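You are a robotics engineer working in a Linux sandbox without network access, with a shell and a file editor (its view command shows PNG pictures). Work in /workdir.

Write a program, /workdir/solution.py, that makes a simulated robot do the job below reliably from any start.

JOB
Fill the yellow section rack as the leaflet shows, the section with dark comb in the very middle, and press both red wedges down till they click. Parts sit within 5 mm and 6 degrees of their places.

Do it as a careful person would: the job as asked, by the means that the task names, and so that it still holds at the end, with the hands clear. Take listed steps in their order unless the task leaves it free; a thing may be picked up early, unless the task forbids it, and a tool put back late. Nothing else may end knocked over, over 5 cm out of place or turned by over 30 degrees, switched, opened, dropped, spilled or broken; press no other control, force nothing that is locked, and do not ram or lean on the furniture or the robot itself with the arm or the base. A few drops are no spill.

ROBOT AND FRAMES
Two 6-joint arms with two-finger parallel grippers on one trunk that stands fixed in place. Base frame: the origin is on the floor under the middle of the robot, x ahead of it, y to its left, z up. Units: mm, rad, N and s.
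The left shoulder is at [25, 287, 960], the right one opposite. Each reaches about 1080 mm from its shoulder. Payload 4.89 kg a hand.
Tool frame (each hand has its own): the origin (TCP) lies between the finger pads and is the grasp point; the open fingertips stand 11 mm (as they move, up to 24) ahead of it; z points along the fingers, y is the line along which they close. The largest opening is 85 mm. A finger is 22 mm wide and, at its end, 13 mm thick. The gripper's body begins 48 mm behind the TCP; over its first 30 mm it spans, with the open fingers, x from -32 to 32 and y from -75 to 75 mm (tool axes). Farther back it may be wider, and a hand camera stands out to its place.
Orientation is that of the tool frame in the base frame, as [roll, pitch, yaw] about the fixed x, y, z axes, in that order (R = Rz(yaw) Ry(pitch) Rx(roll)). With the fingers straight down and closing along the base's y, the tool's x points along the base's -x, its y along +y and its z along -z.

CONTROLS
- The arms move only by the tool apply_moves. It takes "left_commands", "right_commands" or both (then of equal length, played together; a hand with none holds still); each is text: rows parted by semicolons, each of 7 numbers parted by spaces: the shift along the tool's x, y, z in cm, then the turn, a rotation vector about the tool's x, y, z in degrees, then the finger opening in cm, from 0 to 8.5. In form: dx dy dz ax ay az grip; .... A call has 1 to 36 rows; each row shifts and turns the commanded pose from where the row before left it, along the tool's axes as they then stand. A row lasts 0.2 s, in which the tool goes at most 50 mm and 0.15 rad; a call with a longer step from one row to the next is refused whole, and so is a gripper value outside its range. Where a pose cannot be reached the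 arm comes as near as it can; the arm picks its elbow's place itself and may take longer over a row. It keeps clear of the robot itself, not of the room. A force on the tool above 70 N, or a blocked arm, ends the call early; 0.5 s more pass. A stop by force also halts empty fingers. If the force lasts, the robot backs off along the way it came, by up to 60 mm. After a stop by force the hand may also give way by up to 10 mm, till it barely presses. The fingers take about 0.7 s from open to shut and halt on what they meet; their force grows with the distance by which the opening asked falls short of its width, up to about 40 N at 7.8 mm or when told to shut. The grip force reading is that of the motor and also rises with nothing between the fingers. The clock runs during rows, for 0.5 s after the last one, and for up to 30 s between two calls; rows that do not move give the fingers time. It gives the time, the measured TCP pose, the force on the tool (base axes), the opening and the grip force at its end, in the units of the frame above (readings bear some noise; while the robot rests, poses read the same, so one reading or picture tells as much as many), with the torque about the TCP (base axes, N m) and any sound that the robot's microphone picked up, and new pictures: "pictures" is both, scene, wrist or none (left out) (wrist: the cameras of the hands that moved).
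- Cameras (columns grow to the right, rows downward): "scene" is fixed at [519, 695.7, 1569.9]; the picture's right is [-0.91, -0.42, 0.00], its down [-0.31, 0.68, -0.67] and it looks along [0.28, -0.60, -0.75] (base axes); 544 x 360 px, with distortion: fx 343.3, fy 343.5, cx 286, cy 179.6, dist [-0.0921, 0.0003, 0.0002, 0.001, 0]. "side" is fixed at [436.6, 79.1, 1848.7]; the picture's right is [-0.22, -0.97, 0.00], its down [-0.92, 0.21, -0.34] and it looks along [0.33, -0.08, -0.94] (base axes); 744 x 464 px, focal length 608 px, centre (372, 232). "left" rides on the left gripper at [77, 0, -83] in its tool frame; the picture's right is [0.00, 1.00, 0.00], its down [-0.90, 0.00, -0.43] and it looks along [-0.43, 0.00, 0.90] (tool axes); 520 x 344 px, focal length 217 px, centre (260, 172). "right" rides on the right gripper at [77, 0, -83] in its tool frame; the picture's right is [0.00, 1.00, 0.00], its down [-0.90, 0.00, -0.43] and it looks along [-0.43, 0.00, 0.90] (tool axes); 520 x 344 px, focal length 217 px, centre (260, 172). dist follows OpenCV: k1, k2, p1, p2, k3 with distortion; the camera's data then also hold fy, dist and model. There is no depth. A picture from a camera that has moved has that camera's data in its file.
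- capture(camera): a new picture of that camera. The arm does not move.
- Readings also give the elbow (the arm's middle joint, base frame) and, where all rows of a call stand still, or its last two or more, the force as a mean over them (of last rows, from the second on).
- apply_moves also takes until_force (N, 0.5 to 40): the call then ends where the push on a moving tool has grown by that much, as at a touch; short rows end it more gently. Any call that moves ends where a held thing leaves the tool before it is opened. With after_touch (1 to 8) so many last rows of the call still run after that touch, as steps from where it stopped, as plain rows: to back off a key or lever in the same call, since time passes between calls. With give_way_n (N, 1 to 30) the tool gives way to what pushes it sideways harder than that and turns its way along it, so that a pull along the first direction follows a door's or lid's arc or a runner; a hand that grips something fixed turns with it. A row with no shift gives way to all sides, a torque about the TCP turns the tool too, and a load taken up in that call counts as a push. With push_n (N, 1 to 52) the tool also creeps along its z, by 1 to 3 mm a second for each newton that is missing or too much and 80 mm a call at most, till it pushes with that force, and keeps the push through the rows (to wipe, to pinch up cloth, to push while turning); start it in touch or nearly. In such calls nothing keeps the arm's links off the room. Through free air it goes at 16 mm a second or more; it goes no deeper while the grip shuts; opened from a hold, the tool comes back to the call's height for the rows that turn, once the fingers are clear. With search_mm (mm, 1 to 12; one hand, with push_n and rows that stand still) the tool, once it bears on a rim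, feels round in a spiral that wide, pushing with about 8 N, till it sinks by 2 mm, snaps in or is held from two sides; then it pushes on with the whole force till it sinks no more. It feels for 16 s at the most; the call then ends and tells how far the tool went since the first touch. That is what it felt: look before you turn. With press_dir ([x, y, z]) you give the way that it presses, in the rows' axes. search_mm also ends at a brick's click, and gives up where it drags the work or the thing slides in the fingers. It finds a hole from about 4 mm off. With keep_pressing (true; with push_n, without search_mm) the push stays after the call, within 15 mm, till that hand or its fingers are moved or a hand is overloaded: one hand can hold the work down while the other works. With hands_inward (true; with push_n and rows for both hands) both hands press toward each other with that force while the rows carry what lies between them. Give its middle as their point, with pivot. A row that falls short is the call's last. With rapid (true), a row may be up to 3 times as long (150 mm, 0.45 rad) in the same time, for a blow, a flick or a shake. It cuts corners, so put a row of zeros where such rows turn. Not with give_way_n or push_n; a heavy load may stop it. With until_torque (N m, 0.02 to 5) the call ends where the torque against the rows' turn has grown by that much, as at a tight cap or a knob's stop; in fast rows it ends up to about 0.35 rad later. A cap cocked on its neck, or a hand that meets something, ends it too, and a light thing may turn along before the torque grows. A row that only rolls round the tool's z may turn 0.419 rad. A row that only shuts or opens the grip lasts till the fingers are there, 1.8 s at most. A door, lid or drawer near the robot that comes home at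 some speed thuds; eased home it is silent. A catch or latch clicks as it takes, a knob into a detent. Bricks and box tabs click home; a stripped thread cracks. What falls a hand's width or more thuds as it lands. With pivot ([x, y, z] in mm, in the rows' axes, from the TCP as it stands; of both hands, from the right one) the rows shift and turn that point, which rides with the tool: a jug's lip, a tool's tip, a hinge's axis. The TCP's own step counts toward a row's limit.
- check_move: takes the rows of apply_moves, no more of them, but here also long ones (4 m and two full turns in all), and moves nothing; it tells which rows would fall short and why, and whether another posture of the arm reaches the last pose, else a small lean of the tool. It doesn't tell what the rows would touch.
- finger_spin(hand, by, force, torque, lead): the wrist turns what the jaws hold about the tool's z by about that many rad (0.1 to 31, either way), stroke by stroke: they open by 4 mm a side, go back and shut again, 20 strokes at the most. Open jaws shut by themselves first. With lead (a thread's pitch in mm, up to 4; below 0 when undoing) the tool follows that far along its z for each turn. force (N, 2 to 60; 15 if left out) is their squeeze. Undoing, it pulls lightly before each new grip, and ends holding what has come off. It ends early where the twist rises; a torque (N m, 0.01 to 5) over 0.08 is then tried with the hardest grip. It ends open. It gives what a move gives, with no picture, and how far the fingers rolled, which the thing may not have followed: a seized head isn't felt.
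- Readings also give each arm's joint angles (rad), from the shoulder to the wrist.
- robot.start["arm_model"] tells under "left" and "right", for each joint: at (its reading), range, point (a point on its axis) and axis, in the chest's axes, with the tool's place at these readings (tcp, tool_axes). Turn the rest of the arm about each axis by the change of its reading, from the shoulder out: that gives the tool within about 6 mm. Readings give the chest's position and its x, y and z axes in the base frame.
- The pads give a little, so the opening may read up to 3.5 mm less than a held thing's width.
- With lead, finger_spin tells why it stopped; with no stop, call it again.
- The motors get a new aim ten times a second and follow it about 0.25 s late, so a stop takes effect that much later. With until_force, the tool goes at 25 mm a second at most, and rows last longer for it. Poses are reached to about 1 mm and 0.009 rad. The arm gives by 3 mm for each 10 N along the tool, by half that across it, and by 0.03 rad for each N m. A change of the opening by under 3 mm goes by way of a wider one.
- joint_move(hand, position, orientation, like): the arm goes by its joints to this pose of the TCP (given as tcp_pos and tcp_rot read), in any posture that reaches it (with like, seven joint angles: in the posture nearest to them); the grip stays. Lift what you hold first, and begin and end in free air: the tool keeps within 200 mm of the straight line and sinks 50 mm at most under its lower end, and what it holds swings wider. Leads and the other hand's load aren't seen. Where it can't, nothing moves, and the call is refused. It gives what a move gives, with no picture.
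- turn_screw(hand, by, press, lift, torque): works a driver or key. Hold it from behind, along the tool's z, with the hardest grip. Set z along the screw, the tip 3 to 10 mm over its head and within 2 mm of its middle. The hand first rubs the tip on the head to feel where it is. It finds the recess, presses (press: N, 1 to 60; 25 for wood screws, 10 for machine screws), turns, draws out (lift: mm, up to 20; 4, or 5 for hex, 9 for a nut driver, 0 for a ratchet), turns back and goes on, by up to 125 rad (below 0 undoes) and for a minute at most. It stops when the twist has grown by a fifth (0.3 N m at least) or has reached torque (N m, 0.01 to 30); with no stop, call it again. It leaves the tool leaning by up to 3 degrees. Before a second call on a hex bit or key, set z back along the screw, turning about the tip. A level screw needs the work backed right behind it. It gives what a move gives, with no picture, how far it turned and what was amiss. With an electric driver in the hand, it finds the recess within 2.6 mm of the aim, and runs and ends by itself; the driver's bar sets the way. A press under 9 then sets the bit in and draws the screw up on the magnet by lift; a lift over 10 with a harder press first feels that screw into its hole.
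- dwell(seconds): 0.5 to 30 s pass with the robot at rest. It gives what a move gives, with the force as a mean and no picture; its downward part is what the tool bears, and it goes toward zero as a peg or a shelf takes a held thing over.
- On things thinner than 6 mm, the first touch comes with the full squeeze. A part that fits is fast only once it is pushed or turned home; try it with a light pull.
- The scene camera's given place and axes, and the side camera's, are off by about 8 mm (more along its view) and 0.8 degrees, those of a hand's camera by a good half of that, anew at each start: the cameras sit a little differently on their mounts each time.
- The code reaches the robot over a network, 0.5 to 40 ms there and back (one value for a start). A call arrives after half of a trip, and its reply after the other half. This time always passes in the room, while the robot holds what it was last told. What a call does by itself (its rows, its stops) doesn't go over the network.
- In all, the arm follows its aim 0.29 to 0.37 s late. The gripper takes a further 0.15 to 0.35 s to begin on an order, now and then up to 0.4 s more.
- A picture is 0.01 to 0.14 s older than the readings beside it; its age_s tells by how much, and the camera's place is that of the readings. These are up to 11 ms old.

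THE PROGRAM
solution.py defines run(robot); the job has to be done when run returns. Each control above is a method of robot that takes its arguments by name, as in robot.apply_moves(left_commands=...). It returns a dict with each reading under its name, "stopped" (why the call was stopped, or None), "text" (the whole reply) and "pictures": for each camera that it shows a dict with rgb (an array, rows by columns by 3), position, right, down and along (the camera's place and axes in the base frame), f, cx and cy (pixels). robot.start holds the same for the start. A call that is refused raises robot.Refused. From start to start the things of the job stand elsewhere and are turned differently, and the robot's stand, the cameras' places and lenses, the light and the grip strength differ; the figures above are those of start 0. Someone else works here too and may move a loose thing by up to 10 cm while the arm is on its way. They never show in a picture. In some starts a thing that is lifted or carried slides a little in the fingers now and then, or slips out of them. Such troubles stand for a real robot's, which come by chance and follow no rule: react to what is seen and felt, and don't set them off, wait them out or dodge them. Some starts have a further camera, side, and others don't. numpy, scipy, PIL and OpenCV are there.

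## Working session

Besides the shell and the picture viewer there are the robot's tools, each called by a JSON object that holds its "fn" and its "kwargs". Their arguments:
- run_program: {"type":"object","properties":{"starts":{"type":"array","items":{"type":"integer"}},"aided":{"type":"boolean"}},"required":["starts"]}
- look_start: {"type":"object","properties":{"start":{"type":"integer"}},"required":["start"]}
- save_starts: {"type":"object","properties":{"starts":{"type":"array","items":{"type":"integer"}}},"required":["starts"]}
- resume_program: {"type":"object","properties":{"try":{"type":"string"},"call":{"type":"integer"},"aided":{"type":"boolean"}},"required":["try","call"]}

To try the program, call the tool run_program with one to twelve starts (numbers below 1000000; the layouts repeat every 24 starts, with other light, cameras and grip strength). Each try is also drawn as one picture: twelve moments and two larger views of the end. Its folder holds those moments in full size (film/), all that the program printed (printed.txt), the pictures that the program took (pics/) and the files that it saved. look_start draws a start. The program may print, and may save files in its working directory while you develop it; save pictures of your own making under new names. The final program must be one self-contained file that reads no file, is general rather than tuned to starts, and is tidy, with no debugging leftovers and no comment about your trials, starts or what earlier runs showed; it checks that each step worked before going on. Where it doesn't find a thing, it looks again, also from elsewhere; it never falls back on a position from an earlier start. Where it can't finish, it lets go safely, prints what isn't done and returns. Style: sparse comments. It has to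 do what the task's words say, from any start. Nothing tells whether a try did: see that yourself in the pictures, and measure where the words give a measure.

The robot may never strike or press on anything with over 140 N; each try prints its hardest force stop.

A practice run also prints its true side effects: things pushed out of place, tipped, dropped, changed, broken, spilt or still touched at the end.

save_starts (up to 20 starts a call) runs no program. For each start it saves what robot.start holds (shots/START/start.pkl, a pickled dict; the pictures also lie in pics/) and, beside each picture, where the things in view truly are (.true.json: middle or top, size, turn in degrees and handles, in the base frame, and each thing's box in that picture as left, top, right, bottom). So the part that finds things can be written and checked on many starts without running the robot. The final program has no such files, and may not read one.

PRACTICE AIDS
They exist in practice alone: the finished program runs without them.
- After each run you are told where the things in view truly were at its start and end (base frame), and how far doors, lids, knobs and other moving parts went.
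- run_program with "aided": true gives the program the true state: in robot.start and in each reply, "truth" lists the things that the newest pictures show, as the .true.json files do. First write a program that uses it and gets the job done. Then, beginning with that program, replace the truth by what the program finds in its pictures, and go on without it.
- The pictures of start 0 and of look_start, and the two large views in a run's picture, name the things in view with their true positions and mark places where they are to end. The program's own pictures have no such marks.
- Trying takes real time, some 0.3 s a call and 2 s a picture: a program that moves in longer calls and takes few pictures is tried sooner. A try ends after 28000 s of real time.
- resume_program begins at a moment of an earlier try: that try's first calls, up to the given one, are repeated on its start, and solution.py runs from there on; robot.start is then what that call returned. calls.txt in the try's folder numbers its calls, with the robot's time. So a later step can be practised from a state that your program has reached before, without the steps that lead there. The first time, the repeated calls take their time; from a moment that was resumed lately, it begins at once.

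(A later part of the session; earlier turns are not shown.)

```bash
cd /workdir; cut -c1-260 runs/015_start0/printed.txt | head -190 | awk 'NR<20 || !/n=4  p/'
```

```text
grasp left <wedge [673.2, 470.1, 842.0][0.0, 0.0, -7.9] sup=0.00/0> 213.2 [-0. -0.  3.] 0.0
   [349 r t=571.1 n=8  p=[560.3, -381.1, 1050.1] r=[-0.03, 0.11, 0.21] F=[-0.2, 0.3, -0.3] M=[0.01, -0.01, 0.02] w=85.5  ]
   [350 l t=575.0 n=16  p=[672.7, 470.1, 898.2] r=[0.03, -0.0, -7.77] F=[-0.1, -0.3, 0.9] M=[-0.01, -0.02, 0.02] w=61.6  ]
   [351 picture 1 left]
confirm 1 <wedge [673.2, 470.9, 842.0][0.0, 0.0, -9.03] sup=0.65/182>
   [352 l t=576.7 n=4  p=[672.6, 470.8, 873.0] r=[0.02, -0.0, -8.91] F=[0.3, -0.2, 0.0] M=[0.01, 0.0, -0.01] w=61.6  ]
   [353 l t=579.4 n=10 5 p=[672.9, 470.8, 845.9] r=[0.02, -0.0, -8.91] F=[-0.1, 1.2, 0.2] M=[0.01, 0.01, 0.01] w=61.6  ]
   [354 l t=581.8 n=2  p=[672.9, 470.8, 846.1] r=[0.02, -0.0, -8.91] F=[0.4, 0.2, 3.2] M=[-0.01, 0.01, 0.04] w=46.3  ]
   [355 l t=583.7 n=6  p=[673.0, 469.8, 869.4] r=[0.02, -0.0, -8.91] F=[-0.4, -0.3, -0.9] M=[0.02, 0.03, 0.03] w=46.3  ]
   [356 l t=585.9 n=7  p=[674.4, 471.3, 970.6] r=[0.02, -0.0, -8.91] F=[-0.1, 0.1, -1.1] M=[0.0, 0.01, -0.02] w=46.3  ]
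   [357 l t=589.4 n=14  p=[624.2, 100.1, 970.8] r=[0.2, -0.12, -0.89] F=[-0.1, 1.2, 1.1] M=[0.0, -0.01, -0.01] w=46.3  ]
   [358 picture 2 left]
confirm 1 <rack [705.7, 12.1, 838.0][0.0, 0.0, -3.25] sup=0.11/248>
candidates rack [0.45, 0.24, 0.17, 0.17, 0.14]
confirm 1 <rack [636.1, 34.1, 838.0][0.0, 0.0, 8.62] sup=0.82/286>
   [359 l t=593.8 n=4  p=[540.9, 105.1, 970.7] r=[-0.22, 0.21, 8.8] F=[0.5, 0.8, 0.1] M=[-0.02, 0.0, 0.02] w=46.3  ]
   [360 picture 3 left]
confirm 1 <rack [635.9, 33.9, 838.0][0.0, 0.0, 8.6] sup=0.77/247>
hold [(0.67), (0.79)] [1.2, -0.5, -0.7][0.32, 0.15, -0.39]
   [362 l t=596.5 n=1  p=[540.3, 105.4, 947.9] r=[0.11, -0.28, 9.43] F=[-1.3, 2.8, 11.5] M=[0.16, 0.31, -0.04] w=46.3  ]
   [363 l t=597.8 n=3  p=[538.0, 104.7, 943.0] r=[0.1, -0.11, 9.32] F=[-1.6, 3.8, 9.2] M=[0.28, 0.33, -0.06] w=46.3  ]
   [364 l t=598.7 n=1  p=[538.9, 105.3, 942.6] r=[-0.31, -0.14, 9.32] F=[-2.0, 1.4, 7.8] M=[0.02, 0.28, -0.04] w=46.3  ]
   [365 l t=599.6 n=1  p=[538.9, 105.3, 942.5] r=[-0.31, -0.14, 9.32] F=[-1.6, 2.0, 8.0] M=[0.06, 0.28, -0.04] w=46.3  ]
   [366 l t=600.5 n=1  p=[538.9, 105.5, 941.8] r=[-0.37, -0.15, 9.32] F=[-0.4, 1.6, 7.6] M=[0.03, 0.29, -0.06] w=46.3  ]
   [367 picture 4 left]
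   [368 l t=601.7 n=2 10 p=[538.3, 106.2, 937.2] r=[-0.21, -0.02, 9.32] F=[-1.8, 0.6, 6.7] M=[0.07, 0.3, -0.05] w=46.3  ]
W [-84.2  85.6  94.3] [-1.67  2.12  7.08] ["left joints allow a turn about the tool's z of: [3.491, -2.443]"]
   [370 l t=604.4 n=2 10 p=[538.3, 105.8, 933.2] r=[-0.09, -0.01, 9.2] F=[-2.2, 3.2, 7.8] M=[0.12, 0.31, -0.12] w=46.3  ]
W [-84.3  85.1  90.3] [-1.71  2.64  7.44] ["left joints allow a turn about the tool's z of: [3.491, -2.443]"]
   [372 l t=607.0 n=2 10 p=[537.7, 106.2, 929.8] r=[-0.32, -0.03, 9.2] F=[-2.2, 2.2, 6.2] M=[0.05, 0.31, -0.1] w=46.3  ]
W [-84.1  85.7  86.3] [-2.12  1.81  7.1 ] ["left joints allow a turn about the tool's z of: [3.491, -2.443]"]
   [374 l t=609.6 n=2 10 p=[539.1, 106.4, 924.8] r=[-0.21, 0.1, 9.2] F=[-1.8, 2.1, 5.9] M=[0.04, 0.34, -0.08] w=46.3  ]
W [-83.7  85.7  81.7] [-1.65  1.88  6.23] ["left joints allow a turn about the tool's z of: [3.491, -2.443]"]
   [376 l t=612.2 n=2 10 p=[538.5, 106.0, 919.9] r=[-0.32, -0.03, 9.2] F=[-1.6, 1.7, 5.5] M=[0.04, 0.33, -0.12] w=46.3  ]
W [-84.   85.4  77. ] [-1.9   1.24  5.59] ["left joints allow a turn about the tool's z of: [3.491, -2.443]"]
   [378 l t=614.8 n=2 10 p=[539.1, 106.2, 916.2] r=[-0.33, 0.09, 9.2] F=[-2.5, 1.5, 5.4] M=[0.05, 0.35, -0.08] w=46.3  ]
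W [-83.9  85.7  72.9] [-1.86  1.2   4.71] ["left joints allow a turn about the tool's z of: [3.491, -2.443]"]
   [380 l t=617.4 n=2 10 p=[539.0, 106.2, 911.9] r=[-0.21, 0.1, 9.2] F=[-2.7, 1.7, 5.6] M=[0.07, 0.37, -0.13] w=46.3  ]
W [-83.6  85.4  68.9] [-1.94  1.67  4.75] ["left joints allow a turn about the tool's z of: [3.491, -2.443]"]
   [382 l t=620.0 n=2 10 p=[538.7, 106.1, 908.1] r=[-0.22, 0.21, 9.2] F=[-1.6, 1.5, 3.9] M=[0.05, 0.38, -0.13] w=46.3  ]
W [-83.7  85.5  65.1] [-2.16  1.65  4.27] ["left joints allow a turn about the tool's z of: [3.491, -2.443]"]
   [384 l t=622.7 n=2 10 p=[538.0, 105.6, 903.1] r=[-0.22, 0.21, 9.2] F=[-2.6, 2.4, 4.2] M=[0.05, 0.35, -0.12] w=46.3  ]
W [-84.7  84.9  60.1] [-2.38  1.83  3.79] ["left joints allow a turn about the tool's z of: [3.491, -2.443]"]
   [386 l t=625.3 n=2 10 p=[538.2, 105.6, 899.0] r=[-0.23, 0.27, 9.2] F=[-3.3, 0.8, 3.4] M=[0.1, 0.35, -0.1] w=46.3  ]
W [-84.4  84.9  56. ] [-2.66  1.43  3.59] ["left joints allow a turn about the tool's z of: [3.491, -2.443]"]
   [388 l t=627.9 n=2 10 p=[537.7, 104.9, 895.3] r=[-0.34, 0.2, 9.09] F=[-2.8, 1.7, 3.0] M=[-0.02, 0.38, -0.12] w=46.3  ]
W [-85.1  84.3  52.3] [-3.01  1.43  4.03] ["left joints allow a turn about the tool's z of: [3.491, -2.443]"]
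   [390 l t=630.5 n=2 10 p=[537.6, 105.6, 893.1] r=[-0.5, 0.07, 9.2] F=[-4.4, 0.3, 6.9] M=[-0.05, 0.39, -0.14] w=46.3  ]
W [-85.   85.1  50. ] [-3.87  0.54  6.35] ["left joints allow a turn about the tool's z of: [3.491, -2.443]"]
   [392 l t=633.2 n=2 10 p=[537.7, 106.0, 889.1] r=[-0.51, 0.19, 9.09] F=[-4.2, -0.5, 6.7] M=[-0.1, 0.37, -0.14] w=46.3  ]
W [-84.9  85.5  46. ] [-4.22  0.34  6.54] ["left joints allow a turn about the tool's z of: [3.491, -2.443]"]
   [394 l t=635.8 n=2 10 p=[537.7, 106.0, 884.2] r=[-0.4, 0.2, 9.09] F=[-4.3, 2.7, 7.5] M=[-0.04, 0.37, -0.22] w=46.3  ]
W [-84.9  85.4  41. ] [-4.75  1.8   7.34] ["left joints allow a turn about the tool's z of: [3.491, -2.443]"]
   [396 l t=638.4 n=2 10 p=[537.4, 105.9, 881.4] r=[-0.5, 0.08, 8.97] F=[-5.3, 3.2, 11.1] M=[-0.14, 0.35, -0.22] w=46.3  ]
W [-85.2  85.4  38.5] [-5.73  2.99 10.33] ["left joints allow a turn about the tool's z of: [3.491, -2.443]"]
   [398 l t=641.0 n=2 10 p=[537.4, 105.9, 880.6] r=[-0.89, -0.07, 8.97] F=[-8.2, 3.6, 16.2] M=[-0.3, 0.3, -0.22] w=46.3  ]
W [-85.4  84.5  34.4] [-7.09  2.26 14.84] ["left joints allow a turn about the tool's z of: [3.491, -2.443]"]
   [400 l t=643.6 n=2 10 p=[537.8, 105.4, 876.9] r=[-0.9, 0.04, 8.92] F=[-9.2, 2.8, 18.8] M=[-0.33, 0.36, -0.33] w=46.3  ]
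W [-84.8  84.7  34.1] [-8.68  2.6  18.15] ["left joints allow a turn about the tool's z of: [3.491, -2.443]"]
   [402 l t=647.9 n=2  p=[536.7, 105.8, 876.4] r=[-0.93, 0.45, 8.8] F=[0.9, 0.2, 0.6] M=[-0.01, 0.03, 0.03] w=55.7  {'heard': 'thud, thud, thud'}]
   [403 l t=649.6 n=5  p=[538.9, 104.6, 921.3] r=[-0.17, -0.42, 9.32] F=[0.7, 0.0, 0.5] M=[0.01, 0.0, 0.03] w=55.7  {'heard': 'thud'}]
   [404 l t=651.3 n=2  p=[538.9, 105.1, 921.4] r=[-0.17, -0.42, 9.32] F=[0.2, 0.2, -0.5] M=[-0.01, 0.02, 0.01] w=0.2  ]
   [405 picture 5 left]
   [406 l t=654.7 n=13  p=[540.2, 104.6, 896.4] r=[-0.17, -0.42, 9.32] F=[0.1, 0.2, -0.1] M=[0.02, 0.0, -0.03] w=0.2  ]
   [407 l t=655.6 n=1  p=[539.6, 105.6, 896.4] r=[-0.17, -0.42, 9.32] F=[-0.8, 0.0, -0.2] M=[0.0, 0.03, -0.02] w=0.2  ]
   [408 l t=656.5 n=1  p=[541.1, 105.2, 896.3] r=[-0.17, -0.42, 9.32] F=[-0.2, -0.1, -0.2] M=[-0.01, 0.0, 0.01] w=0.2  ]
   [409 l t=657.4 n=1  p=[539.8, 105.1, 897.4] r=[-0.17, -0.42, 9.32] F=[0.0, 0.2, 0.7] M=[0.03, -0.01, 0.03] w=0.2  ]
   [410 l t=658.5 n=2 10 p=[540.3, 105.3, 895.2] r=[-0.17, -0.42, 9.32] F=[-0.5, 0.2, 0.6] M=[0.01, 0.0, 0.03] w=0.2  ]
P [-83.7  84.8  33. ] [ 0.13 -0.3   0.01] ["left joints allow a turn about the tool's z of: [3.491, -2.443]"] ['stopped', 'text', 'clock', 'chest position', 'chest axes', 'taken', 'pictures', 'arm_model', 'heard']
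   [412 l t=661.1 n=2 10 p=[540.3, 105.6, 893.2] r=[-0.17, -0.42, 9.32] F=[-0.2, -0.9, 0.4] M=[0.0, 0.01, -0.02] w=0.2  ]
P [-83.6  85.1  31. ] [-0.02 -0.13 -0.07] ["left joints allow a turn about the tool's z of: [3.491, -2.443]"] ['stopped', 'text', 'clock', 'chest position', 'chest axes', 'taken', 'pictures', 'arm_model', 'heard']
   [414 l t=663.7 n=2 10 p=[540.1, 105.4, 891.3] r=[-0.17, -0.42, 9.32] F=[0.7, 0.2, 0.5] M=[0.0, 0.02, -0.01] w=0.2  ]
P [-83.8  84.9  29.1] [-0.05  0.07  0.14] ["left joints allow a turn about the tool's z of: [3.491, -2.443]"] ['stopped', 'text', 'clock', 'chest position', 'chest axes', 'taken', 'pictures', 'arm_model', 'heard']
   [416 l t=666.4 n=2 10 p=[540.4, 105.4, 889.1] r=[-0.17, -0.42, 9.32] F=[-0.1, -0.4, -0.1] M=[0.0, 0.01, 0.04] w=0.2  ]
P [-83.6  84.9  26.9] [-0.15 -0.06 -0.07] ["left joints allow a turn about the tool's z of: [3.491, -2.443]"] ['stopped', 'text', 'clock', 'chest position', 'chest axes', 'taken', 'pictures', 'arm_model', 'heard']
   [418 l t=669.0 n=2 10 p=[540.9, 105.7, 886.5] r=[-0.17, -0.42, 9.32] F=[-0.2, -0.7, -0.1] M=[-0.03, -0.02, 0.01] w=0.2  ]
P [-83.   85.1  24.3] [ 0.09  0.33 -0.08] ["left joints allow a turn about the tool's z of: [3.491, -2.443]"] ['stopped', 'text', 'clock', 'chest position', 'chest axes', 'taken', 'pictures', 'arm_model', 'heard']
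   [420 l t=671.6 n=2 10 p=[540.9, 105.6, 885.0] r=[-0.17, -0.42, 9.32] F=[-0.2, 0.7, 1.3] M=[-0.04, -0.03, 0.02] w=0.2  ]
P [-83.   85.   22.8] [0.11 0.08 0.07] ["left joints allow a turn about the tool's z of: [3.491, -2.443]"] ['stopped', 'text', 'clock', 'chest position', 'chest axes', 'taken', 'pictures', 'arm_model', 'heard']
   [422 l t=674.2 n=2 10 p=[541.0, 105.5, 882.9] r=[-0.17, -0.42, 9.32] F=[-0.5, 0.2, 0.0] M=[0.02, 0.03, 0.02] w=0.2  ]
P [-82.9  84.9  20.8] [-0.01 -0.03 -0.01] ["left joints allow a turn about the tool's z of: [3.491, -2.443]"] ['stopped', 'text', 'clock', 'chest position', 'chest axes', 'taken', 'pictures', 'arm_model', 'heard']
   [424 l t=676.9 n=2 10 p=[539.8, 104.9, 880.8] r=[-0.17, -0.42, 9.32] F=[-0.9, -0.5, 0.2] M=[0.03, -0.01, 0.01] w=0.2  ]
P [-84.2  84.5  18.7] [-0.08  0.12  0.04] ["left joints allow a turn about the tool's z of: [3.491, -2.443]"] ['stopped', 'text', 'clock', 'chest position', 'chest axes', 'taken', 'pictures', 'arm_model', 'heard']
   [426 l t=679.5 n=2 10 p=[540.8, 105.5, 878.9] r=[-0.17, -0.42, 9.32] F=[-0.4, -0.8, 0.2] M=[-0.01, -0.02, -0.03] w=0.2  ]
P [-83.1  84.9  16.7] [-0.1  -0.04  0.11] ["left joints allow a turn about the tool's z of: [3.491, -2.443]"] ['stopped', 'text', 'clock', 'chest position', 'chest axes', 'taken', 'pictures', 'arm_model', 'heard']
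   [428 l t=682.1 n=2 10 p=[539.7, 105.2, 876.9] r=[-0.17, -0.42, 9.32] F=[-1.2, 0.0, -0.9] M=[0.0, 0.0, -0.02] w=0.2  ]
P [-84.3  84.8  14.7] [ 0.21  0.24 -0.04] ["left joints allow a turn about the tool's z of: [3.491, -2.443]"] ['stopped', 'text', 'clock', 'chest position', 'chest axes', 'taken', 'pictures', 'arm_model', 'heard']
   [430 l t=684.7 n=2 10 p=[540.4, 106.4, 874.8] r=[-0.17, -0.42, 9.32] F=[0.9, 0.7, 0.8] M=[0.0, 0.02, -0.01] w=0.2  ]
P [-83.5  85.9  12.6] [ 0.12 -0.11 -0.05] ["left joints allow a turn about the tool's z of: [3.491, -2.443]"] ['stopped', 'text', 'clock', 'chest position', 'chest axes', 'taken', 'pictures', 'arm_model', 'heard']
   [432 l t=687.3 n=2 10 p=[540.5, 106.5, 872.8] r=[-0.17, -0.42, 9.32] F=[0.2, -0.7, -1.0] M=[0.02, 0.0, 0.01] w=0.2  ]
P [-83.3  85.9  10.6] [ 0.23 -0.03 -0.05] ["left joints allow a turn about the tool's z of: [3.491, -2.443]"] ['stopped', 'text', 'clock', 'chest position', 'chest axes', 'taken', 'pictures', 'arm_model', 'heard']
   [434 l t=690.0 n=2 10 p=[539.5, 106.2, 870.7] r=[-0.17, -0.42, 9.32] F=[-0.6, 0.2, 0.7] M=[-0.02, 0.02, 0.01] w=0.2  ]
P [-84.3  85.8   8.5] [0.17 0.1  0.27] ["left joints allow a turn about the tool's z of: [3.491, -2.443]"] ['stopped', 'text', 'clock', 'chest position', 'chest axes', 'taken', 'pictures', 'arm_model', 'heard']
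   [436 l t=692.6 n=2 10 p=[540.6, 105.4, 868.9] r=[-0.17, -0.42, 9.32] F=[0.3, -0.1, -0.7] M=[-0.01, 0.0, -0.03] w=0.2  ]
P [-83.3  84.8   6.7] [-0.01  0.01  0.2 ] ["left joints allow a turn about the tool's z of: [3.491, -2.443]"] ['stopped', 'text', 'clock', 'chest position', 'chest axes', 'taken', 'pictures', 'arm_model', 'heard']
   [438 l t=695.2 n=2 10 p=[540.3, 106.2, 867.1] r=[-0.17, -0.42, 9.32] F=[0.8, -0.2, -0.1] M=[0.0, 0.0, 0.0] w=0.2  ]
P [-83.5  85.7   4.9] [-0.06  0.16  0.  ] ["left joints allow a turn about the tool's z of: [3.491, -2.443]"] ['stopped', 'text', 'clock', 'chest position', 'chest axes', 'taken', 'pictures', 'arm_model', 'heard']
   [440 l t=697.8 n=2 10 p=[539.5, 105.7, 865.0] r=[-0.17, -0.42, 9.32] F=[-0.1, -0.3, 0.7] M=[-0.02, -0.02, 0.0] w=0.2  ]
P [-84.4  85.4   2.9] [ 0.05 -0.08  0.2 ] ["left joints allow a turn about the tool's z of: [3.491, -2.443]"] ['stopped', 'text', 'clock', 'chest position', 'chest axes', 'taken', 'pictures', 'arm_model', 'heard']
   [442 l t=700.4 n=2 10 p=[540.7, 105.2, 862.8] r=[-0.17, -0.42, 9.32] F=[0.0, -0.2, 0.3] M=[0.0, -0.02, 0.01] w=0.2  ]
P [-83.3  84.6   0.6] [-0.06 -0.03 -0.05] ["left joints allow a turn about the tool's z of: [3.491, -2.443]"] ['stopped', 'text', 'clock', 'chest position', 'chest axes', 'taken', 'pictures', 'arm_model', 'heard']
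   [444 l t=703.0 n=2 10 p=[540.7, 105.4, 861.2] r=[-0.17, -0.42, 9.32] F=[-0.5, -0.4, 0.8] M=[-0.03, 0.01, 0.02] w=0.2  ]
P [-83.2  84.8  -1. ] [ 0.06  0.07 -0.13] ["left joints allow a turn about the tool's z of: [3.491, -2.443]"] ['stopped', 'text', 'clock', 'chest position', 'chest axes', 'taken', 'pictures', 'arm_model', 'heard']
   [446 l t=705.7 n=2 10 p=[540.5, 106.2, 858.3] r=[-0.17, -0.42, 9.32] F=[0.2, -0.9, 0.3] M=[0.04, 0.01, -0.03] w=0.2  ]
P [-83.3  85.5  -3.9] [-0.04  0.08 -0.02] ["left joints allow a turn about the tool's z of: [3.491, -2.443]"] ['stopped', 'text', 'clock', 'chest position', 'chest axes', 'taken', 'pictures', 'arm_model', 'heard']
   [448 l t=708.3 n=2 10 p=[540.8, 105.3, 856.5] r=[-0.17, -0.42, 9.32] F=[-0.2, 0.5, 0.2] M=[-0.01, -0.02, 0.03] w=0.2  ]
P [-83.2  84.7  -5.8] [0.1  0.03 0.05] ["left joints allow a turn about the tool's z of: [3.491, -2.443]"] ['stopped', 'text', 'clock', 'chest position', 'chest axes', 'taken', 'pictures', 'arm_model', 'heard']
   [450 l t=710.9 n=2 10 p=[540.4, 105.7, 854.6] r=[-0.17, -0.42, 9.32] F=[-1.2, 0.2, 0.0] M=[0.01, -0.03, -0.01] w=0.2  ]
P [-83.5  85.2  -7.7] [ 0.12 -0.07 -0.02] ["left joints allow a turn about the tool's z of: [3.491, -2.443]"] ['stopped', 'text', 'clock', 'chest position', 'chest axes', 'taken', 'pictures', 'arm_model', 'heard']
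   [452 l t=713.6 n=2 10 p=[539.9, 105.5, 853.1] r=[-0.17, -0.42, 9.32] F=[0.2, -0.2, 0.0] M=[0.0, -0.01, -0.01] w=0.2  ]
P [-84.   85.   -9.1] [0.17 0.06 0.12] ["left joints allow a turn about the tool's z of: [3.491, -2.443]"] ['stopped', 'text', 'clock', 'chest position', 'chest axes', 'taken', 'pictures', 'arm_model', 'heard']
   [454 l t=716.2 n=2 10 p=[540.1, 105.5, 851.5] r=[-0.17, -0.42, 9.32] F=[-1.0, 0.1, -0.6] M=[0.01, -0.01, 0.04] w=0.2  ]
P [-83.9  85.  -10.7] [-0.08  0.14 -0.04] ["left joints allow a turn about the tool's z of: [3.491, -2.443]"] ['stopped', 'text', 'clock', 'chest position', 'chest axes', 'taken', 'pictures', 'arm_model', 'heard']
   [456 l t=718.8 n=2 10 p=[541.0, 105.8, 849.1] r=[-0.17, -0.42, 9.32] F=[0.0, 0.1, -0.1] M=[0.02, 0.0, -0.02] w=0.2  ]
P [-82.9  85.2 -13.1] [ 0.08  0.26 -0.07] ["left joints allow a turn about the tool's z of: [3.491, -2.443]"] ['stopped', 'text', 'clock', 'chest position', 'chest axes', 'taken', 'pictures', 'arm_model', 'heard']
   [458 l t=721.4 n=2 10 p=[540.8, 106.0, 847.1] r=[-0.17, -0.42, 9.32] F=[-0.2, 0.5, -0.2] M=[-0.01, -0.01, -0.02] w=0.2  ]
P [-83.1  85.4 -15.1] [ 0.13  0.02 -0.03] ["left joints allow a turn about the tool's z of: [3.491, -2.443]"] ['stopped', 'text', 'clock', 'chest position', 'chest axes', 'taken', 'pictures', 'arm_model', 'heard']
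   [460 l t=724.0 n=2 10 p=[540.4, 105.6, 844.4] r=[-0.17, -0.42, 9.32] F=[-0.1, -0.7, 0.4] M=[0.0, 0.01, 0.02] w=0.2  ]
P [-83.5  85.1 -17.7] [0.18 0.07 0.13] ["left joints allow a turn about the tool's z of: [3.491, -2.443]"] ['stopped', 'text', 'clock', 'chest position', 'chest axes', 'taken', 'pictures', 'arm_model', 'heard']
   [462 l t=726.6 n=2 10 p=[540.3, 105.6, 842.5] r=[-0.17, -0.42, 9.32] F=[0.7, -0.2, -0.3] M=[-0.03, 0.0, -0.02] w=0.2  ]
P [-83.6  85.1 -19.6] [-0.04 -0.05 -0.03] ["left joints allow a turn about the tool's z of: [3.491, -2.443]"] ['stopped', 'text', 'clock', 'chest position', 'chest axes', 'taken', 'pictures', 'arm_model', 'heard']
   [464 l t=729.3 n=2 10 p=[540.3, 105.7, 841.3] r=[-0.17, -0.42, 9.32] F=[0.9, 0.0, 0.7] M=[0.01, 0.0, -0.02] w=0.2  ]
P [-83.6  85.2 -20.8] [ 0.03 -0.17 -0.02] ["left joints allow a turn about the tool's z of: [3.491, -2.443]"] ['stopped', 'text', 'clock', 'chest position', 'chest axes', 'taken', 'pictures', 'arm_model', 'heard']
   [466 l t=731.9 n=2 10 p=[540.3, 105.4, 839.4] r=[-0.17, -0.42, 9.32] F=[0.4, 0.0, 0.5] M=[0.04, -0.02, 0.03] w=0.2  ]
P [-83.6  84.9 -22.8] [-0.19  0.09 -0.02] ["left joints allow a turn about the tool's z of: [3.491, -2.443]"] ['stopped', 'text', 'clock', 'chest position', 'chest axes', 'taken', 'pictures', 'arm_model', 'heard']
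   [468 l t=734.5 n=2 10 p=[540.1, 105.4, 837.1] r=[-0.17, -0.42, 9.32] F=[-0.1, -0.2, -0.4] M=[0.03, 0.01, 0.03] w=0.2  ]
P [-83.9  84.9 -25.2] [-0.07 -0.1  -0.04] ["left joints allow a turn about the tool's z of: [3.491, -2.443]"] ['stopped', 'text', 'clock', 'chest position', 'chest axes', 'taken', 'pictures', 'arm_model', 'heard']
   [470 l t=738.1 n=7  p=[540.1, 105.9, 906.5] r=[-0.17, -0.42, 9.32] F=[-1.3, 0.3, 0.4] M=[-0.05, 0.01, -0.01] w=0.2  ]
   [471 l t=740.2 n=2  p=[540.1, 106.0, 906.8] r=[-0.17, -0.42, 9.32] F=[0.6, 0.0, -0.6] M=[0.01, -0.02, 0.0] w=85.3  ]
   [472 picture 6 left]
confirm 1 <rack [635.2, 33.8, 838.0][0.0, 0.0, 7.98] sup=0.06/189>
candidates rack [0.11, 0.1, 0.06, 0.06, 0.06]
placed <wedge [542.0, 105.5, 863.2][1.55, -0.17, 1.48] sup=0.23/110> [-82.1, 84.8, 25.2][1.53, -0.28, -7.12] [1.5, -0.2, 0.7][1.53, -0.28, -7.12]
grasp left <wedge [728.9, 462.7, 842.0][0.0, 0.0, -8.19] sup=0.00/0> 170.2 [-0. -0.  3.] 0.0
   [473 l t=746.5 n=13  p=[728.1, 464.1, 898.8] r=[-0.34, -0.26, -8.0] F=[0.0, -0.3, 0.2] M=[-0.02, 0.0, 0.01] w=62.3  ]
   [474 picture 7 left]
confirm 1 <wedge [728.3, 463.2, 842.0][0.0, 0.0, -7.96] sup=0.63/181>
   [476 l t=750.6 n=9 5 p=[729.5, 463.3, 844.6] r=[0.09, -0.01, -8.0] F=[-0.3, 0.3, 0.1] M=[0.02, 0.01, 0.01] w=62.3  ]
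   [477 l t=751.5 n=1  p=[727.9, 462.8, 845.7] r=[0.09, -0.01, -8.0] F=[-0.3, 0.5, -0.1] M=[0.0, -0.01, 0.0] w=62.3  ]
   [478 l t=753.9 n=2  p=[727.9, 462.8, 845.8] r=[0.09, -0.01, -8.0] F=[0.3, 0.4, -0.5] M=[-0.04, -0.01, 0.0] w=46.2  ]
   [479 l t=755.8 n=6  p=[728.2, 462.3, 870.0] r=[0.09, -0.01, -8.0] F=[-1.2, 0.8, -0.7] M=[-0.03, 0.0, 0.01] w=46.2  ]
```

View /workdir/runs/015_start0/film.png

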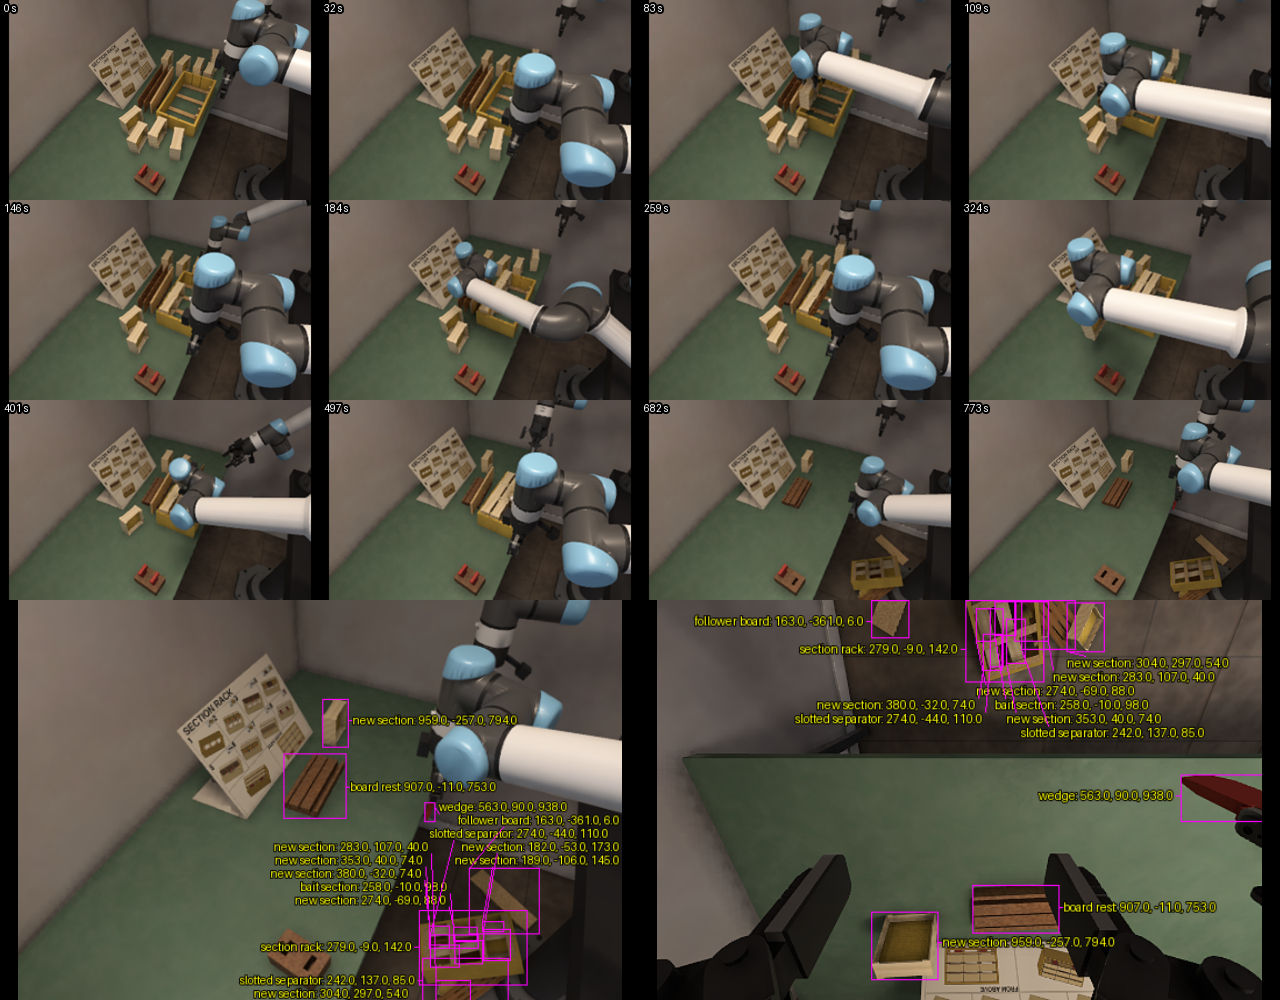

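```bash
cd /workdir; ls runs/015_start0 runs/015_start0/film; head -3 runs/015_start0/calls.txt; diff <(head -348 runs/015_start0/calls.txt) <(head -348 runs/014_start0/calls.txt) | head -20; paste <(head -348 runs/015_start0/calls.txt|cut -d' ' -f1,2) <(head -348 runs/014_start0/calls.txt|cut -d' ' -f2) | awk '{d=$2-$3; if ((d-p)^2>0.3) print $0, d; p=d}'; python3 - <<'E'
import cv2,glob,numpy as np
fs=sorted(glob.glob('/workdir/runs/015_start0/film/*.png')); print(fs)
ims=[cv2.imread(f) for f in fs[6:10]]
cv2.imwrite('/workdir/v/a.png',np.vstack([np.hstack(ims[:2]),np.hstack(ims[2:])]))
E
```

```text
runs/015_start0:
calls.txt
film
film.png
log.pkl
pics
printed.txt
solution.py

runs/015_start0/film:
00_0s.png
01_32s.png
02_83s.png
03_109s.png
04_146s.png
05_184s.png
06_259s.png
07_324s.png
08_401s.png
09_497s.png
10_682s.png
11_773s.png
1 2.2 s apply_moves
2 4.3 s apply_moves
3 4.3 s capture
7c7
< 7 11.7 s capture
---
> 7 11.8 s capture
10c10
< 10 18.9 s apply_moves
---
> 10 19.0 s apply_moves
12,14c12,14
< 12 20.9 s apply_moves
< 13 20.9 s capture
< 14 22.9 s apply_moves
---
> 12 21.0 s apply_moves
> 13 21.0 s capture
> 14 23.0 s apply_moves
31,32c31,32
< 31 69.6 s apply_moves
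< 32 69.6 s capture
---
283 474.5	478.9 -4.4
285 477.9	481.7 -3.8
324 541.5	546.6 -5.1
344 565.6	572.6 -7
['/workdir/runs/015_start0/film/00_0s.png', '/workdir/runs/015_start0/film/01_32s.png', '/workdir/runs/015_start0/film/02_83s.png', '/workdir/runs/015_start0/film/03_109s.png', '/workdir/runs/015_start0/film/04_146s.png', '/workdir/runs/015_start0/film/05_184s.png', '/workdir/runs/015_start0/film/06_259s.png', '/workdir/runs/015_start0/film/07_324s.png', '/workdir/runs/015_start0/film/08_401s.png', '/workdir/runs/015_start0/film/09_497s.png', '/workdir/runs/015_start0/film/10_682s.png', '/workdir/runs/015_start0/film/11_773s.png']
```

View /workdir/v/a.png

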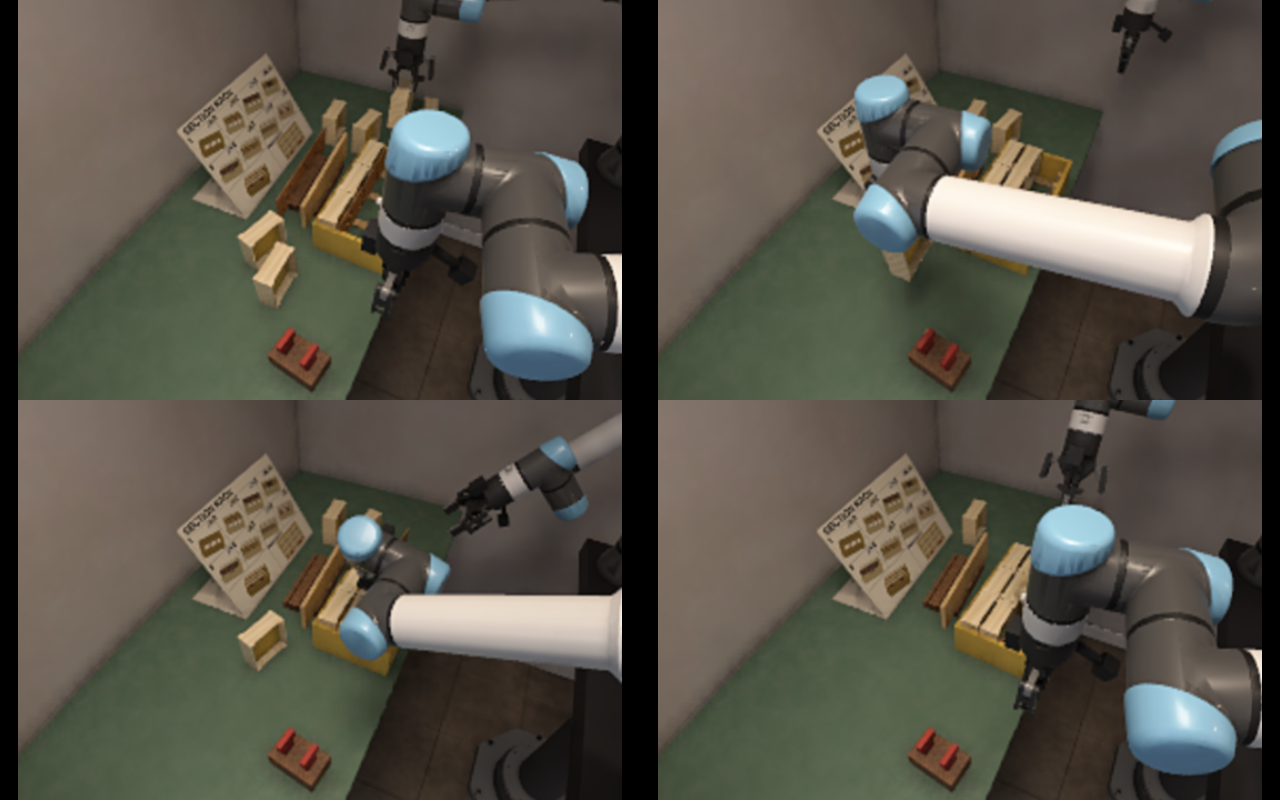

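```bash
cd /workdir; grep -v '^   \[' runs/014_start12/printed.txt | sed -n '1,175p' | grep -v '^confirm' | cut -c1-210
```

```text
calibrated right <rack [710.9, 9.8, 838.0][0.0, -0.0, -0.6] sup=0.98/1783> [4.5, 2.4, -16.3][0.4, 0.05, 0.02]
candidates section [0.95, 0.95, 0.95, 0.93, 0.91, 0.59, 0.59, 0.55, 0.53, 0.51, 0.51, 0.5, 0.5, 0.49]
calibrated left <rack [710.4, 8.5, 838.0][-0.0, 0.0, -0.65] sup=0.97/2003> [1.0, -2.2, -0.5][0.29, -0.25, 0.47]
candidates section [0.97, 0.97, 0.96, 0.96, 0.95, 0.95, 0.94, 0.93, 0.91, 0.59, 0.59, 0.54, 0.52, 0.48]
candidates follower board [0.95, 0.78, 0.59, 0.51, 0.46, 0.46]
candidates separator [0.75, 0.72, 0.45, 0.32, 0.27, 0.27, 0.25]
candidates wedge [0.94, 0.93, 0.65, 0.61, 0.61, 0.61, 0.6]
shades [35.8 34.2 13.2 47.8 32.3 57.6 55.9 43.  49.8]
grasp left <section [677.4, 278.7, 848.0][0.0, 0.0, -1.52] sup=0.97/636> 95.4 [-0.  0. 12.] 0.0
hold [(0.95)] [-0.6, 0.6, 0.1][-0.02, 0.21, -0.03]
placed <section [777.3, 116.3, 855.3][-0.09, -0.93, -0.44] sup=0.97/118> [65.4, 108.6, 17.3][-0.09, -0.93, 0.23] [-0.2, -0.5, -0.7][-0.09, -0.93, 0.23]
grasp left <section [759.1, 286.1, 848.0][0.0, 0.0, 7.58] sup=0.85/605> 50.5 [-0.  0. 12.] 0.0
hold [(0.81)] [-0.7, 0.6, 2.8][-0.97, -0.79, -0.34]
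placed <section [775.3, 8.0, 856.0][0.31, 0.16, -0.6] sup=0.94/108> [64.9, 0.2, 18.0][0.3, 0.16, 0.1] [-0.7, -0.1, 0.0][0.3, 0.16, 0.1]
grasp right <section [668.1, -241.0, 848.0][0.0, 0.0, -4.25] sup=0.89/670> 91.7 [ 0.  0. 12.] 0.0
hold [(0.89)] [0.1, 0.2, -0.8][-0.23, 0.17, 0.07]
placed <section [774.9, -99.5, 853.7][0.64, 0.19, -0.9] sup=0.97/93> [65.6, -107.4, 15.7][0.64, 0.19, -0.27] [0.0, 1.2, -2.3][0.64, 0.19, -0.27]
grasp left <separator [895.7, 5.6, 835.0][0.0, 0.0, 7.51] sup=0.81/1600> 35.4 [ 0. 36.  8.] 15.0
hold [(0.94)] [0.0, 0.8, -0.3][-0.04, -0.03, 0.01]
feel 0.23 [  37.9  -168.41    2.73]
feel 0.34 [  37.9  -168.41    0.63]
feel 0.2 [  37.9  -168.51   -0.57]
feel 0.19 [  38.2  -168.41   -2.67]
feel 0.25 [  37.9  -168.41   -4.57]
feel 0.08 [ 38.78 167.67   2.41]
feel -0.07 [ 38.98 167.68   1.31]
feel 0.04 [ 38.77 169.17  -0.79]
feel 0.07 [ 38.57 169.17  -1.89]
feel -0.08 [ 38.87 169.07  -3.99]
placed <separator [749.4, 7.9, 836.6][-0.33, -0.65, -0.56] sup=0.84/416> [39.1, 0.0, -1.4][-0.33, -0.65, 0.07] [0.2, 0.0, -0.4][-0.33, -0.65, 0.07]
grasp right <section [736.8, -265.9, 848.0][0.0, 0.0, -1.29] sup=0.99/572> 136.3 [ 0.  0. 12.] 0.0
hold [(0.95)] [0.3, 0.3, -1.1][-0.37, 0.17, 0.01]
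placed <section [721.9, -100.5, 854.4][0.7, 0.09, -1.26] sup=1.00/103> [12.7, -108.7, 16.4][0.69, 0.1, -0.64] [-0.4, 0.4, -1.6][0.69, 0.1, -0.64]
grasp right <section* [833.0, -415.4, 848.0][0.0, 0.0, -24.34] sup=0.97/408> 85.4 [ 0.  0. 12.] 0.0
hold [(0.91)] [0.1, 0.2, -0.9][-0.21, -0.1, -0.13]
placed <section* [723.9, 8.8, 853.9][0.99, 0.36, -0.69] sup=0.99/103> [13.3, 0.4, 15.9][0.99, 0.36, -0.06] [0.2, 0.8, -2.1][0.99, 0.36, -0.06]
grasp left <section [830.9, 290.5, 848.0][0.0, 0.0, -1.26] sup=0.79/558> 128.6 [-0.  0. 12.] 0.0
hold [(0.95)] [-0.7, 0.2, -0.0][0.1, -0.51, 0.07]
placed <section [724.8, 115.6, 855.8][0.74, 0.05, -0.67] sup=0.99/113> [13.1, 107.1, 17.8][0.74, 0.06, -0.1] [0.0, -1.5, -0.2][0.74, 0.06, -0.1]
grasp left <separator [930.4, 10.3, 835.0][0.0, 0.0, 7.47] sup=0.79/1457> 15.7 [ 0. 38.  8.] 20.0
hold [(0.88)] [0.1, 0.9, 0.1][-0.05, -0.07, 0.02]
feel -0.1 [ -13.67 -168.06    1.59]
feel -0.09 [ -13.17 -167.66   -0.41]
feel 0.12 [ -13.37 -167.46   -1.61]
feel 0.0 [ -13.27 -167.66   -3.71]
feel 0.07 [-13.17 168.54   2.13]
feel -0.3 [-13.27 168.64   0.33]
feel -0.02 [-13.47 168.64  -0.87]
feel -0.12 [-13.47 168.54  -2.87]
feel 0.12 [-13.88 168.93  -4.97]
placed <separator [696.9, 8.8, 836.9][-0.13, -0.64, -0.5] sup=0.87/359> [-13.7, 0.0, -1.1][-0.12, -0.65, 0.15] [-0.1, 0.0, -0.1][-0.12, -0.65, 0.15]
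grasp left <section [904.1, 336.5, 848.0][0.0, 0.0, -0.59] sup=0.80/517> 62.8 [-0.  0. 12.] 0.0
hold [(0.97)] [-0.5, -0.4, 0.1][-0.0, -0.27, 0.13]
placed <section [670.0, 118.7, 857.3][0.01, 0.09, -0.97] sup=0.96/112> [-41.4, 109.6, 19.3][0.01, 0.09, -0.33] [-2.0, 0.5, 1.3][0.01, 0.09, -0.33]
grasp right <section [826.0, -283.9, 848.0][0.0, 0.0, 12.61] sup=0.97/476> 125.1 [ 0.  0. 12.] 0.0
hold [(0.93)] [0.3, 0.7, -0.7][-0.16, 0.4, -0.19]
placed <section [669.6, 9.7, 854.7][0.0, 0.51, -0.75] sup=1.00/120> [-41.0, 0.9, 16.7][0.0, 0.51, -0.08] [-1.6, -0.2, -1.3][0.0, 0.51, -0.08]
grasp right <section [947.7, -239.7, 848.0][0.0, 0.0, -3.71] sup=0.86/862> 15.3 [ 0. -3. 12.] 8.0
hold [(0.95)] [0.1, 0.3, -1.0][-0.15, 0.56, -0.09]
placed <section [670.5, -99.3, 854.4][0.21, -0.13, -0.87] sup=0.99/119> [-38.9, -108.1, 16.4][0.22, -0.13, -0.3] [0.5, 0.2, -1.6][0.22, -0.13, -0.3]
grasp left <follower board [859.9, 1.5, 836.0][0.0, 0.0, 7.53] sup=0.89/1830> 66.8 [ 0. 36. 10.] 15.0
hold [(0.88)] [0.0, -0.4, -0.4][-0.02, -0.02, -0.0]
feel 0.22 [ -70.46 -161.85    1.58]
feel -0.02 [-7.0460e+01 -1.6215e+02  8.0000e-02]
feel -0.02 [ -70.46 -161.95   -1.62]
feel 0.03 [ -70.76 -161.95   -3.02]
feel 0.07 [ -70.36 -161.95   -4.42]
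feel -0.35 [-70.34 160.83   0.2 ]
feel -0.1 [-70.24 160.83  -2.1 ]
feel -0.25 [-70.23 160.73  -3.8 ]
placed <follower board [639.8, 8.4, 837.7][-0.09, 0.02, -0.27] sup=0.96/305> [-70.5, -1.0, -0.3][-0.09, 0.02, 0.35] [-0.2, -1.0, -0.3][-0.09, 0.02, 0.35]
grasp left <wedge [713.5, 480.7, 842.0][0.0, 0.0, -28.86] sup=0.73/399> 210.2 [-0. -0.  3.] 0.0
hold [(0.86)] [0.8, -0.6, -1.0][0.58, -2.58, -0.14]
feel -0.21 [-82.84  85.05   3.19]
feel -0.05 [-83.14  85.35   1.99]
feel 0.11 [-83.05  85.55   0.29]
feel -0.09 [-83.24  85.34  -1.01]
feel 4.67 [-82.95  85.55  -1.51]
feel 2.8 [-83.06  86.15  -1.31]
feel 2.85 [-83.06  86.45  -1.31]
feel 3.09 [-83.06  86.55  -1.31]
feel 5.39 [-82.65  86.15  -1.32]
feel 5.56 [-82.35  86.06  -1.42]
feel 5.93 [-82.34  85.16  -1.32]
feel 5.01 [-82.33  84.86  -1.32]
feel 4.14 [-82.74  85.25  -1.31]
feel 4.8 [-82.85  85.85  -1.41]
feel 4.67 [-82.96  86.45  -1.41]
feel 4.86 [-82.77  87.15  -1.51]
feel 4.83 [-82.97  87.65  -1.21]
feel 4.73 [-82.87  88.05  -1.22]
feel 4.88 [-83.07  87.75  -1.22]
feel 4.94 [-82.96  87.25  -1.32]
feel 5.71 [-82.76  86.76  -1.62]
feel 5.88 [-82.75  86.06  -1.52]
feel 5.02 [-83.04  85.35  -1.52]
feel 5.81 [-83.33  84.55  -1.62]
feel 4.12 [-82.92  83.85  -1.52]
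feel 5.63 [-82.92  83.65  -1.52]
feel 5.52 [-82.72  83.75  -1.52]
feel 5.09 [-82.83  84.05  -1.41]
feel 4.74 [-83.04  84.65  -1.61]
feel 4.75 [-82.95  85.65  -1.41]
feel 4.81 [-82.86  86.65  -1.31]
feel 3.01 [-83.57  87.34  -1.32]
feel 4.95 [-82.87  87.85  -1.51]
feel 5.08 [-82.99  88.75  -1.41]
feel 2.91 [-83.29  88.74  -1.41]
[-82.91940622  89.34534023  94.48762797] (array([ 0.16, -2.56, 10.94]), array([-0.18,  0.1 , -0.02])) on: [-0.3, 0.1, 960.1]
chest axes: [[1.0, 0.0, 0.0002], [0.0, 1.0, 0.0001], [-0.0002, -0.0001, 1.0]]
[-81.5081393   89.16661308  94.08770665] (array([ 0.52, -2.27, 18.75]), array([-0.09,  0.09,  0.  ])) on: [-0.4, 0.1, 960.1]
chest axes: [[1.0, 0.0, 0.0004], [0.0, 1.0, 0.0001], [-0.0004, -0.0001, 1.0]]
[-81.27785993  89.27808098  92.48915648] (array([ 2.39, -2.37, 24.16]), array([-0.05, -0.01,  0.02])) on: [-0.5, 0.1, 960.1]
chest axes: [[1.0, 0.0, 0.0004], [0.0, 1.0, 0.0001], [-0.0004, -0.0001, 1.0]]
[-81.46993648  89.36673538  88.19134238] (array([ 2.69, -2.97, 24.14]), array([-0.09, -0.06, -0.02])) on: [-0.5, 0.1, 960.1]
chest axes: [[1.0, 0.0, 0.0004], [0.0, 1.0, 0.0002], [-0.0004, -0.0002, 1.0]]
[-81.16765052  89.17931424  83.48999588] (array([ 2.76, -2.11, 23.59]), array([-0.09, -0.04,  0.  ])) on: [-0.5, 0.1, 960.1]
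chest axes: [[1.0, 0.0, 0.0004], [0.0, 1.0, 0.0001], [-0.0004, -0.0001, 1.0]]
[-81.96520182  88.9697625   80.38999588] (array([ 2.48, -1.96, 22.79]), array([-0.05, -0.02, -0.01])) on: [-0.5, 0.1, 960.1]
chest axes: [[1.0, 0.0, 0.0004], [0.0, 1.0, 0.0001], [-0.0004, -0.0001, 1.0]]
[-81.96520182  88.9697625   76.18999588] (array([ 2.57, -1.89, 22.93]), array([-0.03, -0.05, -0.01])) on: [-0.5, 0.1, 960.1]
chest axes: [[1.0, 0.0, 0.0004], [0.0, 1.0, 0.0001], [-0.0004, -0.0001, 1.0]]
[-82.46405371  88.87277084  72.18866732] (array([ 2.69, -1.87, 23.04]), array([ 0.  , -0.02,  0.02])) on: [-0.5, 0.1, 960.1]
```

```bash
cd /workdir; sed -n '/^   \[26[0-9] /,/^   \[283 /p' runs/014_start0/printed.txt | cut -c1-200 | head -50; grep -c . runs/014_start0/calls.txt; grep heard runs/014_start*/printed.txt | cut -c1-250
```

```text
   [260 picture 44 left]
confirm 1 <rack [710.3, 12.2, 838.0][0.0, 0.0, -0.84] sup=0.88/248>
hold [(1.0)] [-0.0, 0.6, -0.3][-0.16, -0.28, -0.23]
   [261 l t=435.6 n=3  p=[669.2, 118.0, 981.5] r=[-0.38, 0.57, -90.5] F=[-0.1, 0.1, -0.1] M=[-0.04, 0.0, 0.01] w=42.7  ]
   [262 l t=436.6 n=1  p=[669.7, 116.9, 981.2] r=[-0.38, 0.57, -90.5] F=[0.4, 0.9, 0.6] M=[-0.01, 0.0, -0.02] w=42.7  ]
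   [263 l t=442.5 n=26 3 p=[668.0, 116.3, 879.8] r=[-0.38, 0.57, -90.5] F=[0.1, -0.6, -0.5] M=[-0.03, 0.0, -0.03] w=42.7  ]
   [264 l t=444.0 n=4  p=[672.3, 120.8, 879.5] r=[-0.38, 0.57, -90.5] F=[-0.9, 0.6, 0.0] M=[-0.01, 0.0, 0.02] w=42.7  ]
   [265 l t=444.9 n=1  p=[673.3, 121.4, 880.8] r=[-0.48, 0.48, -90.5] F=[-0.5, -0.1, 0.1] M=[-0.03, 0.03, -0.05] w=42.7  ]
   [266 l t=445.8 n=1  p=[673.1, 121.0, 879.6] r=[-0.38, 0.57, -90.5] F=[0.3, -0.1, 0.2] M=[0.01, -0.02, -0.02] w=42.7  ]
   [267 l t=447.5 n=2  p=[673.1, 121.0, 879.6] r=[-0.38, 0.57, -90.5] F=[-0.5, -0.3, -0.1] M=[0.02, 0.0, 0.02] w=51.9  ]
   [268 l t=449.0 n=4  p=[673.4, 120.8, 934.0] r=[-0.38, 0.57, -90.5] F=[0.1, -0.3, 0.2] M=[0.01, 0.01, 0.0] w=51.9  ]
   [269 picture 45 left]
confirm 1 <rack [710.2, 12.2, 838.0][0.0, 0.0, -0.79] sup=0.89/227>
placed <section [673.1, 122.0, 856.5][-0.1, 0.0, -0.55] sup=0.99/109> [-38.6, 109.3, 18.5][-0.1, 0.0, 0.23] [0.8, 0.2, 0.5][-0.1, 0.0, 0.23]
grasp right <section [841.8, -252.7, 848.0][0.0, 0.0, -7.98] sup=0.88/589> 111.1 [ 0.  0. 12.] 0.0
   [270 l t=452.8 n=14  p=[558.0, 380.1, 1049.6] r=[0.09, -0.11, 0.21] F=[1.0, 0.7, 0.4] M=[-0.02, 0.02, -0.01] w=51.9  ]
   [271 r t=456.1 n=13  p=[839.9, -252.4, 913.5] r=[-0.05, 0.12, 81.91] F=[0.1, 0.2, 0.0] M=[0.01, -0.01, -0.04] w=53.2  ]
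   [272 picture 46 right]
confirm 1 <section [843.1, -252.3, 848.0][0.0, 0.0, -8.13] sup=0.92/150>
   [273 r t=457.7 n=4  p=[842.8, -252.6, 878.1] r=[-0.05, 0.12, 81.91] F=[-0.1, -0.5, 0.1] M=[-0.01, 0.02, 0.01] w=53.2  ]
   [274 r t=459.8 n=7 5 p=[842.7, -251.5, 860.1] r=[-0.05, 0.12, 81.91] F=[0.8, -0.2, -1.2] M=[-0.01, 0.01, -0.02] w=53.2  ]
   [275 r t=462.2 n=2  p=[842.7, -251.5, 860.2] r=[-0.05, 0.12, 81.91] F=[0.4, -0.2, 0.7] M=[-0.02, -0.01, 0.0] w=42.8  ]
   [276 r t=464.1 n=6  p=[843.1, -251.7, 884.0] r=[-0.05, 0.12, 81.91] F=[0.2, 0.0, -0.3] M=[0.01, -0.01, -0.01] w=42.8  ]
   [277 r t=466.2 n=7  p=[843.6, -251.3, 990.2] r=[-0.05, 0.12, 81.91] F=[0.7, -0.3, -0.3] M=[0.02, 0.01, -0.02] w=42.8  ]
   [278 r t=469.0 n=10  p=[664.4, -76.5, 988.9] r=[0.06, -0.21, 89.19] F=[-0.3, -0.6, 0.4] M=[-0.02, 0.05, 0.0] w=42.8  ]
   [279 picture 47 right]
confirm 1 <rack [710.5, 12.4, 838.0][0.0, 0.0, -0.78] sup=0.89/230>
hold [(0.83)] [-1.0, 0.8, 1.0][-0.14, -1.22, -0.15]
   [280 r t=471.1 n=6  p=[668.3, 14.6, 989.5] r=[1.2, 1.01, 89.58] F=[0.4, 0.7, -0.7] M=[0.0, 0.02, -0.03] w=42.8  ]
   [281 r t=472.2 n=2  p=[669.7, 9.8, 981.6] r=[0.71, 1.15, 89.58] F=[0.1, -0.1, -0.4] M=[-0.01, 0.0, -0.01] w=42.8  ]
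   [282 r t=473.1 n=1  p=[668.3, 10.3, 980.3] r=[0.71, 1.15, 89.58] F=[-1.3, -0.1, -1.2] M=[0.04, -0.02, -0.01] w=42.8  ]
   [283 r t=478.9 n=25 3 p=[669.4, 9.5, 881.2] r=[0.71, 1.15, 89.58] F=[0.7, 0.1, -0.8] M=[-0.01, 0.0, -0.02] w=42.8  ]
450
```

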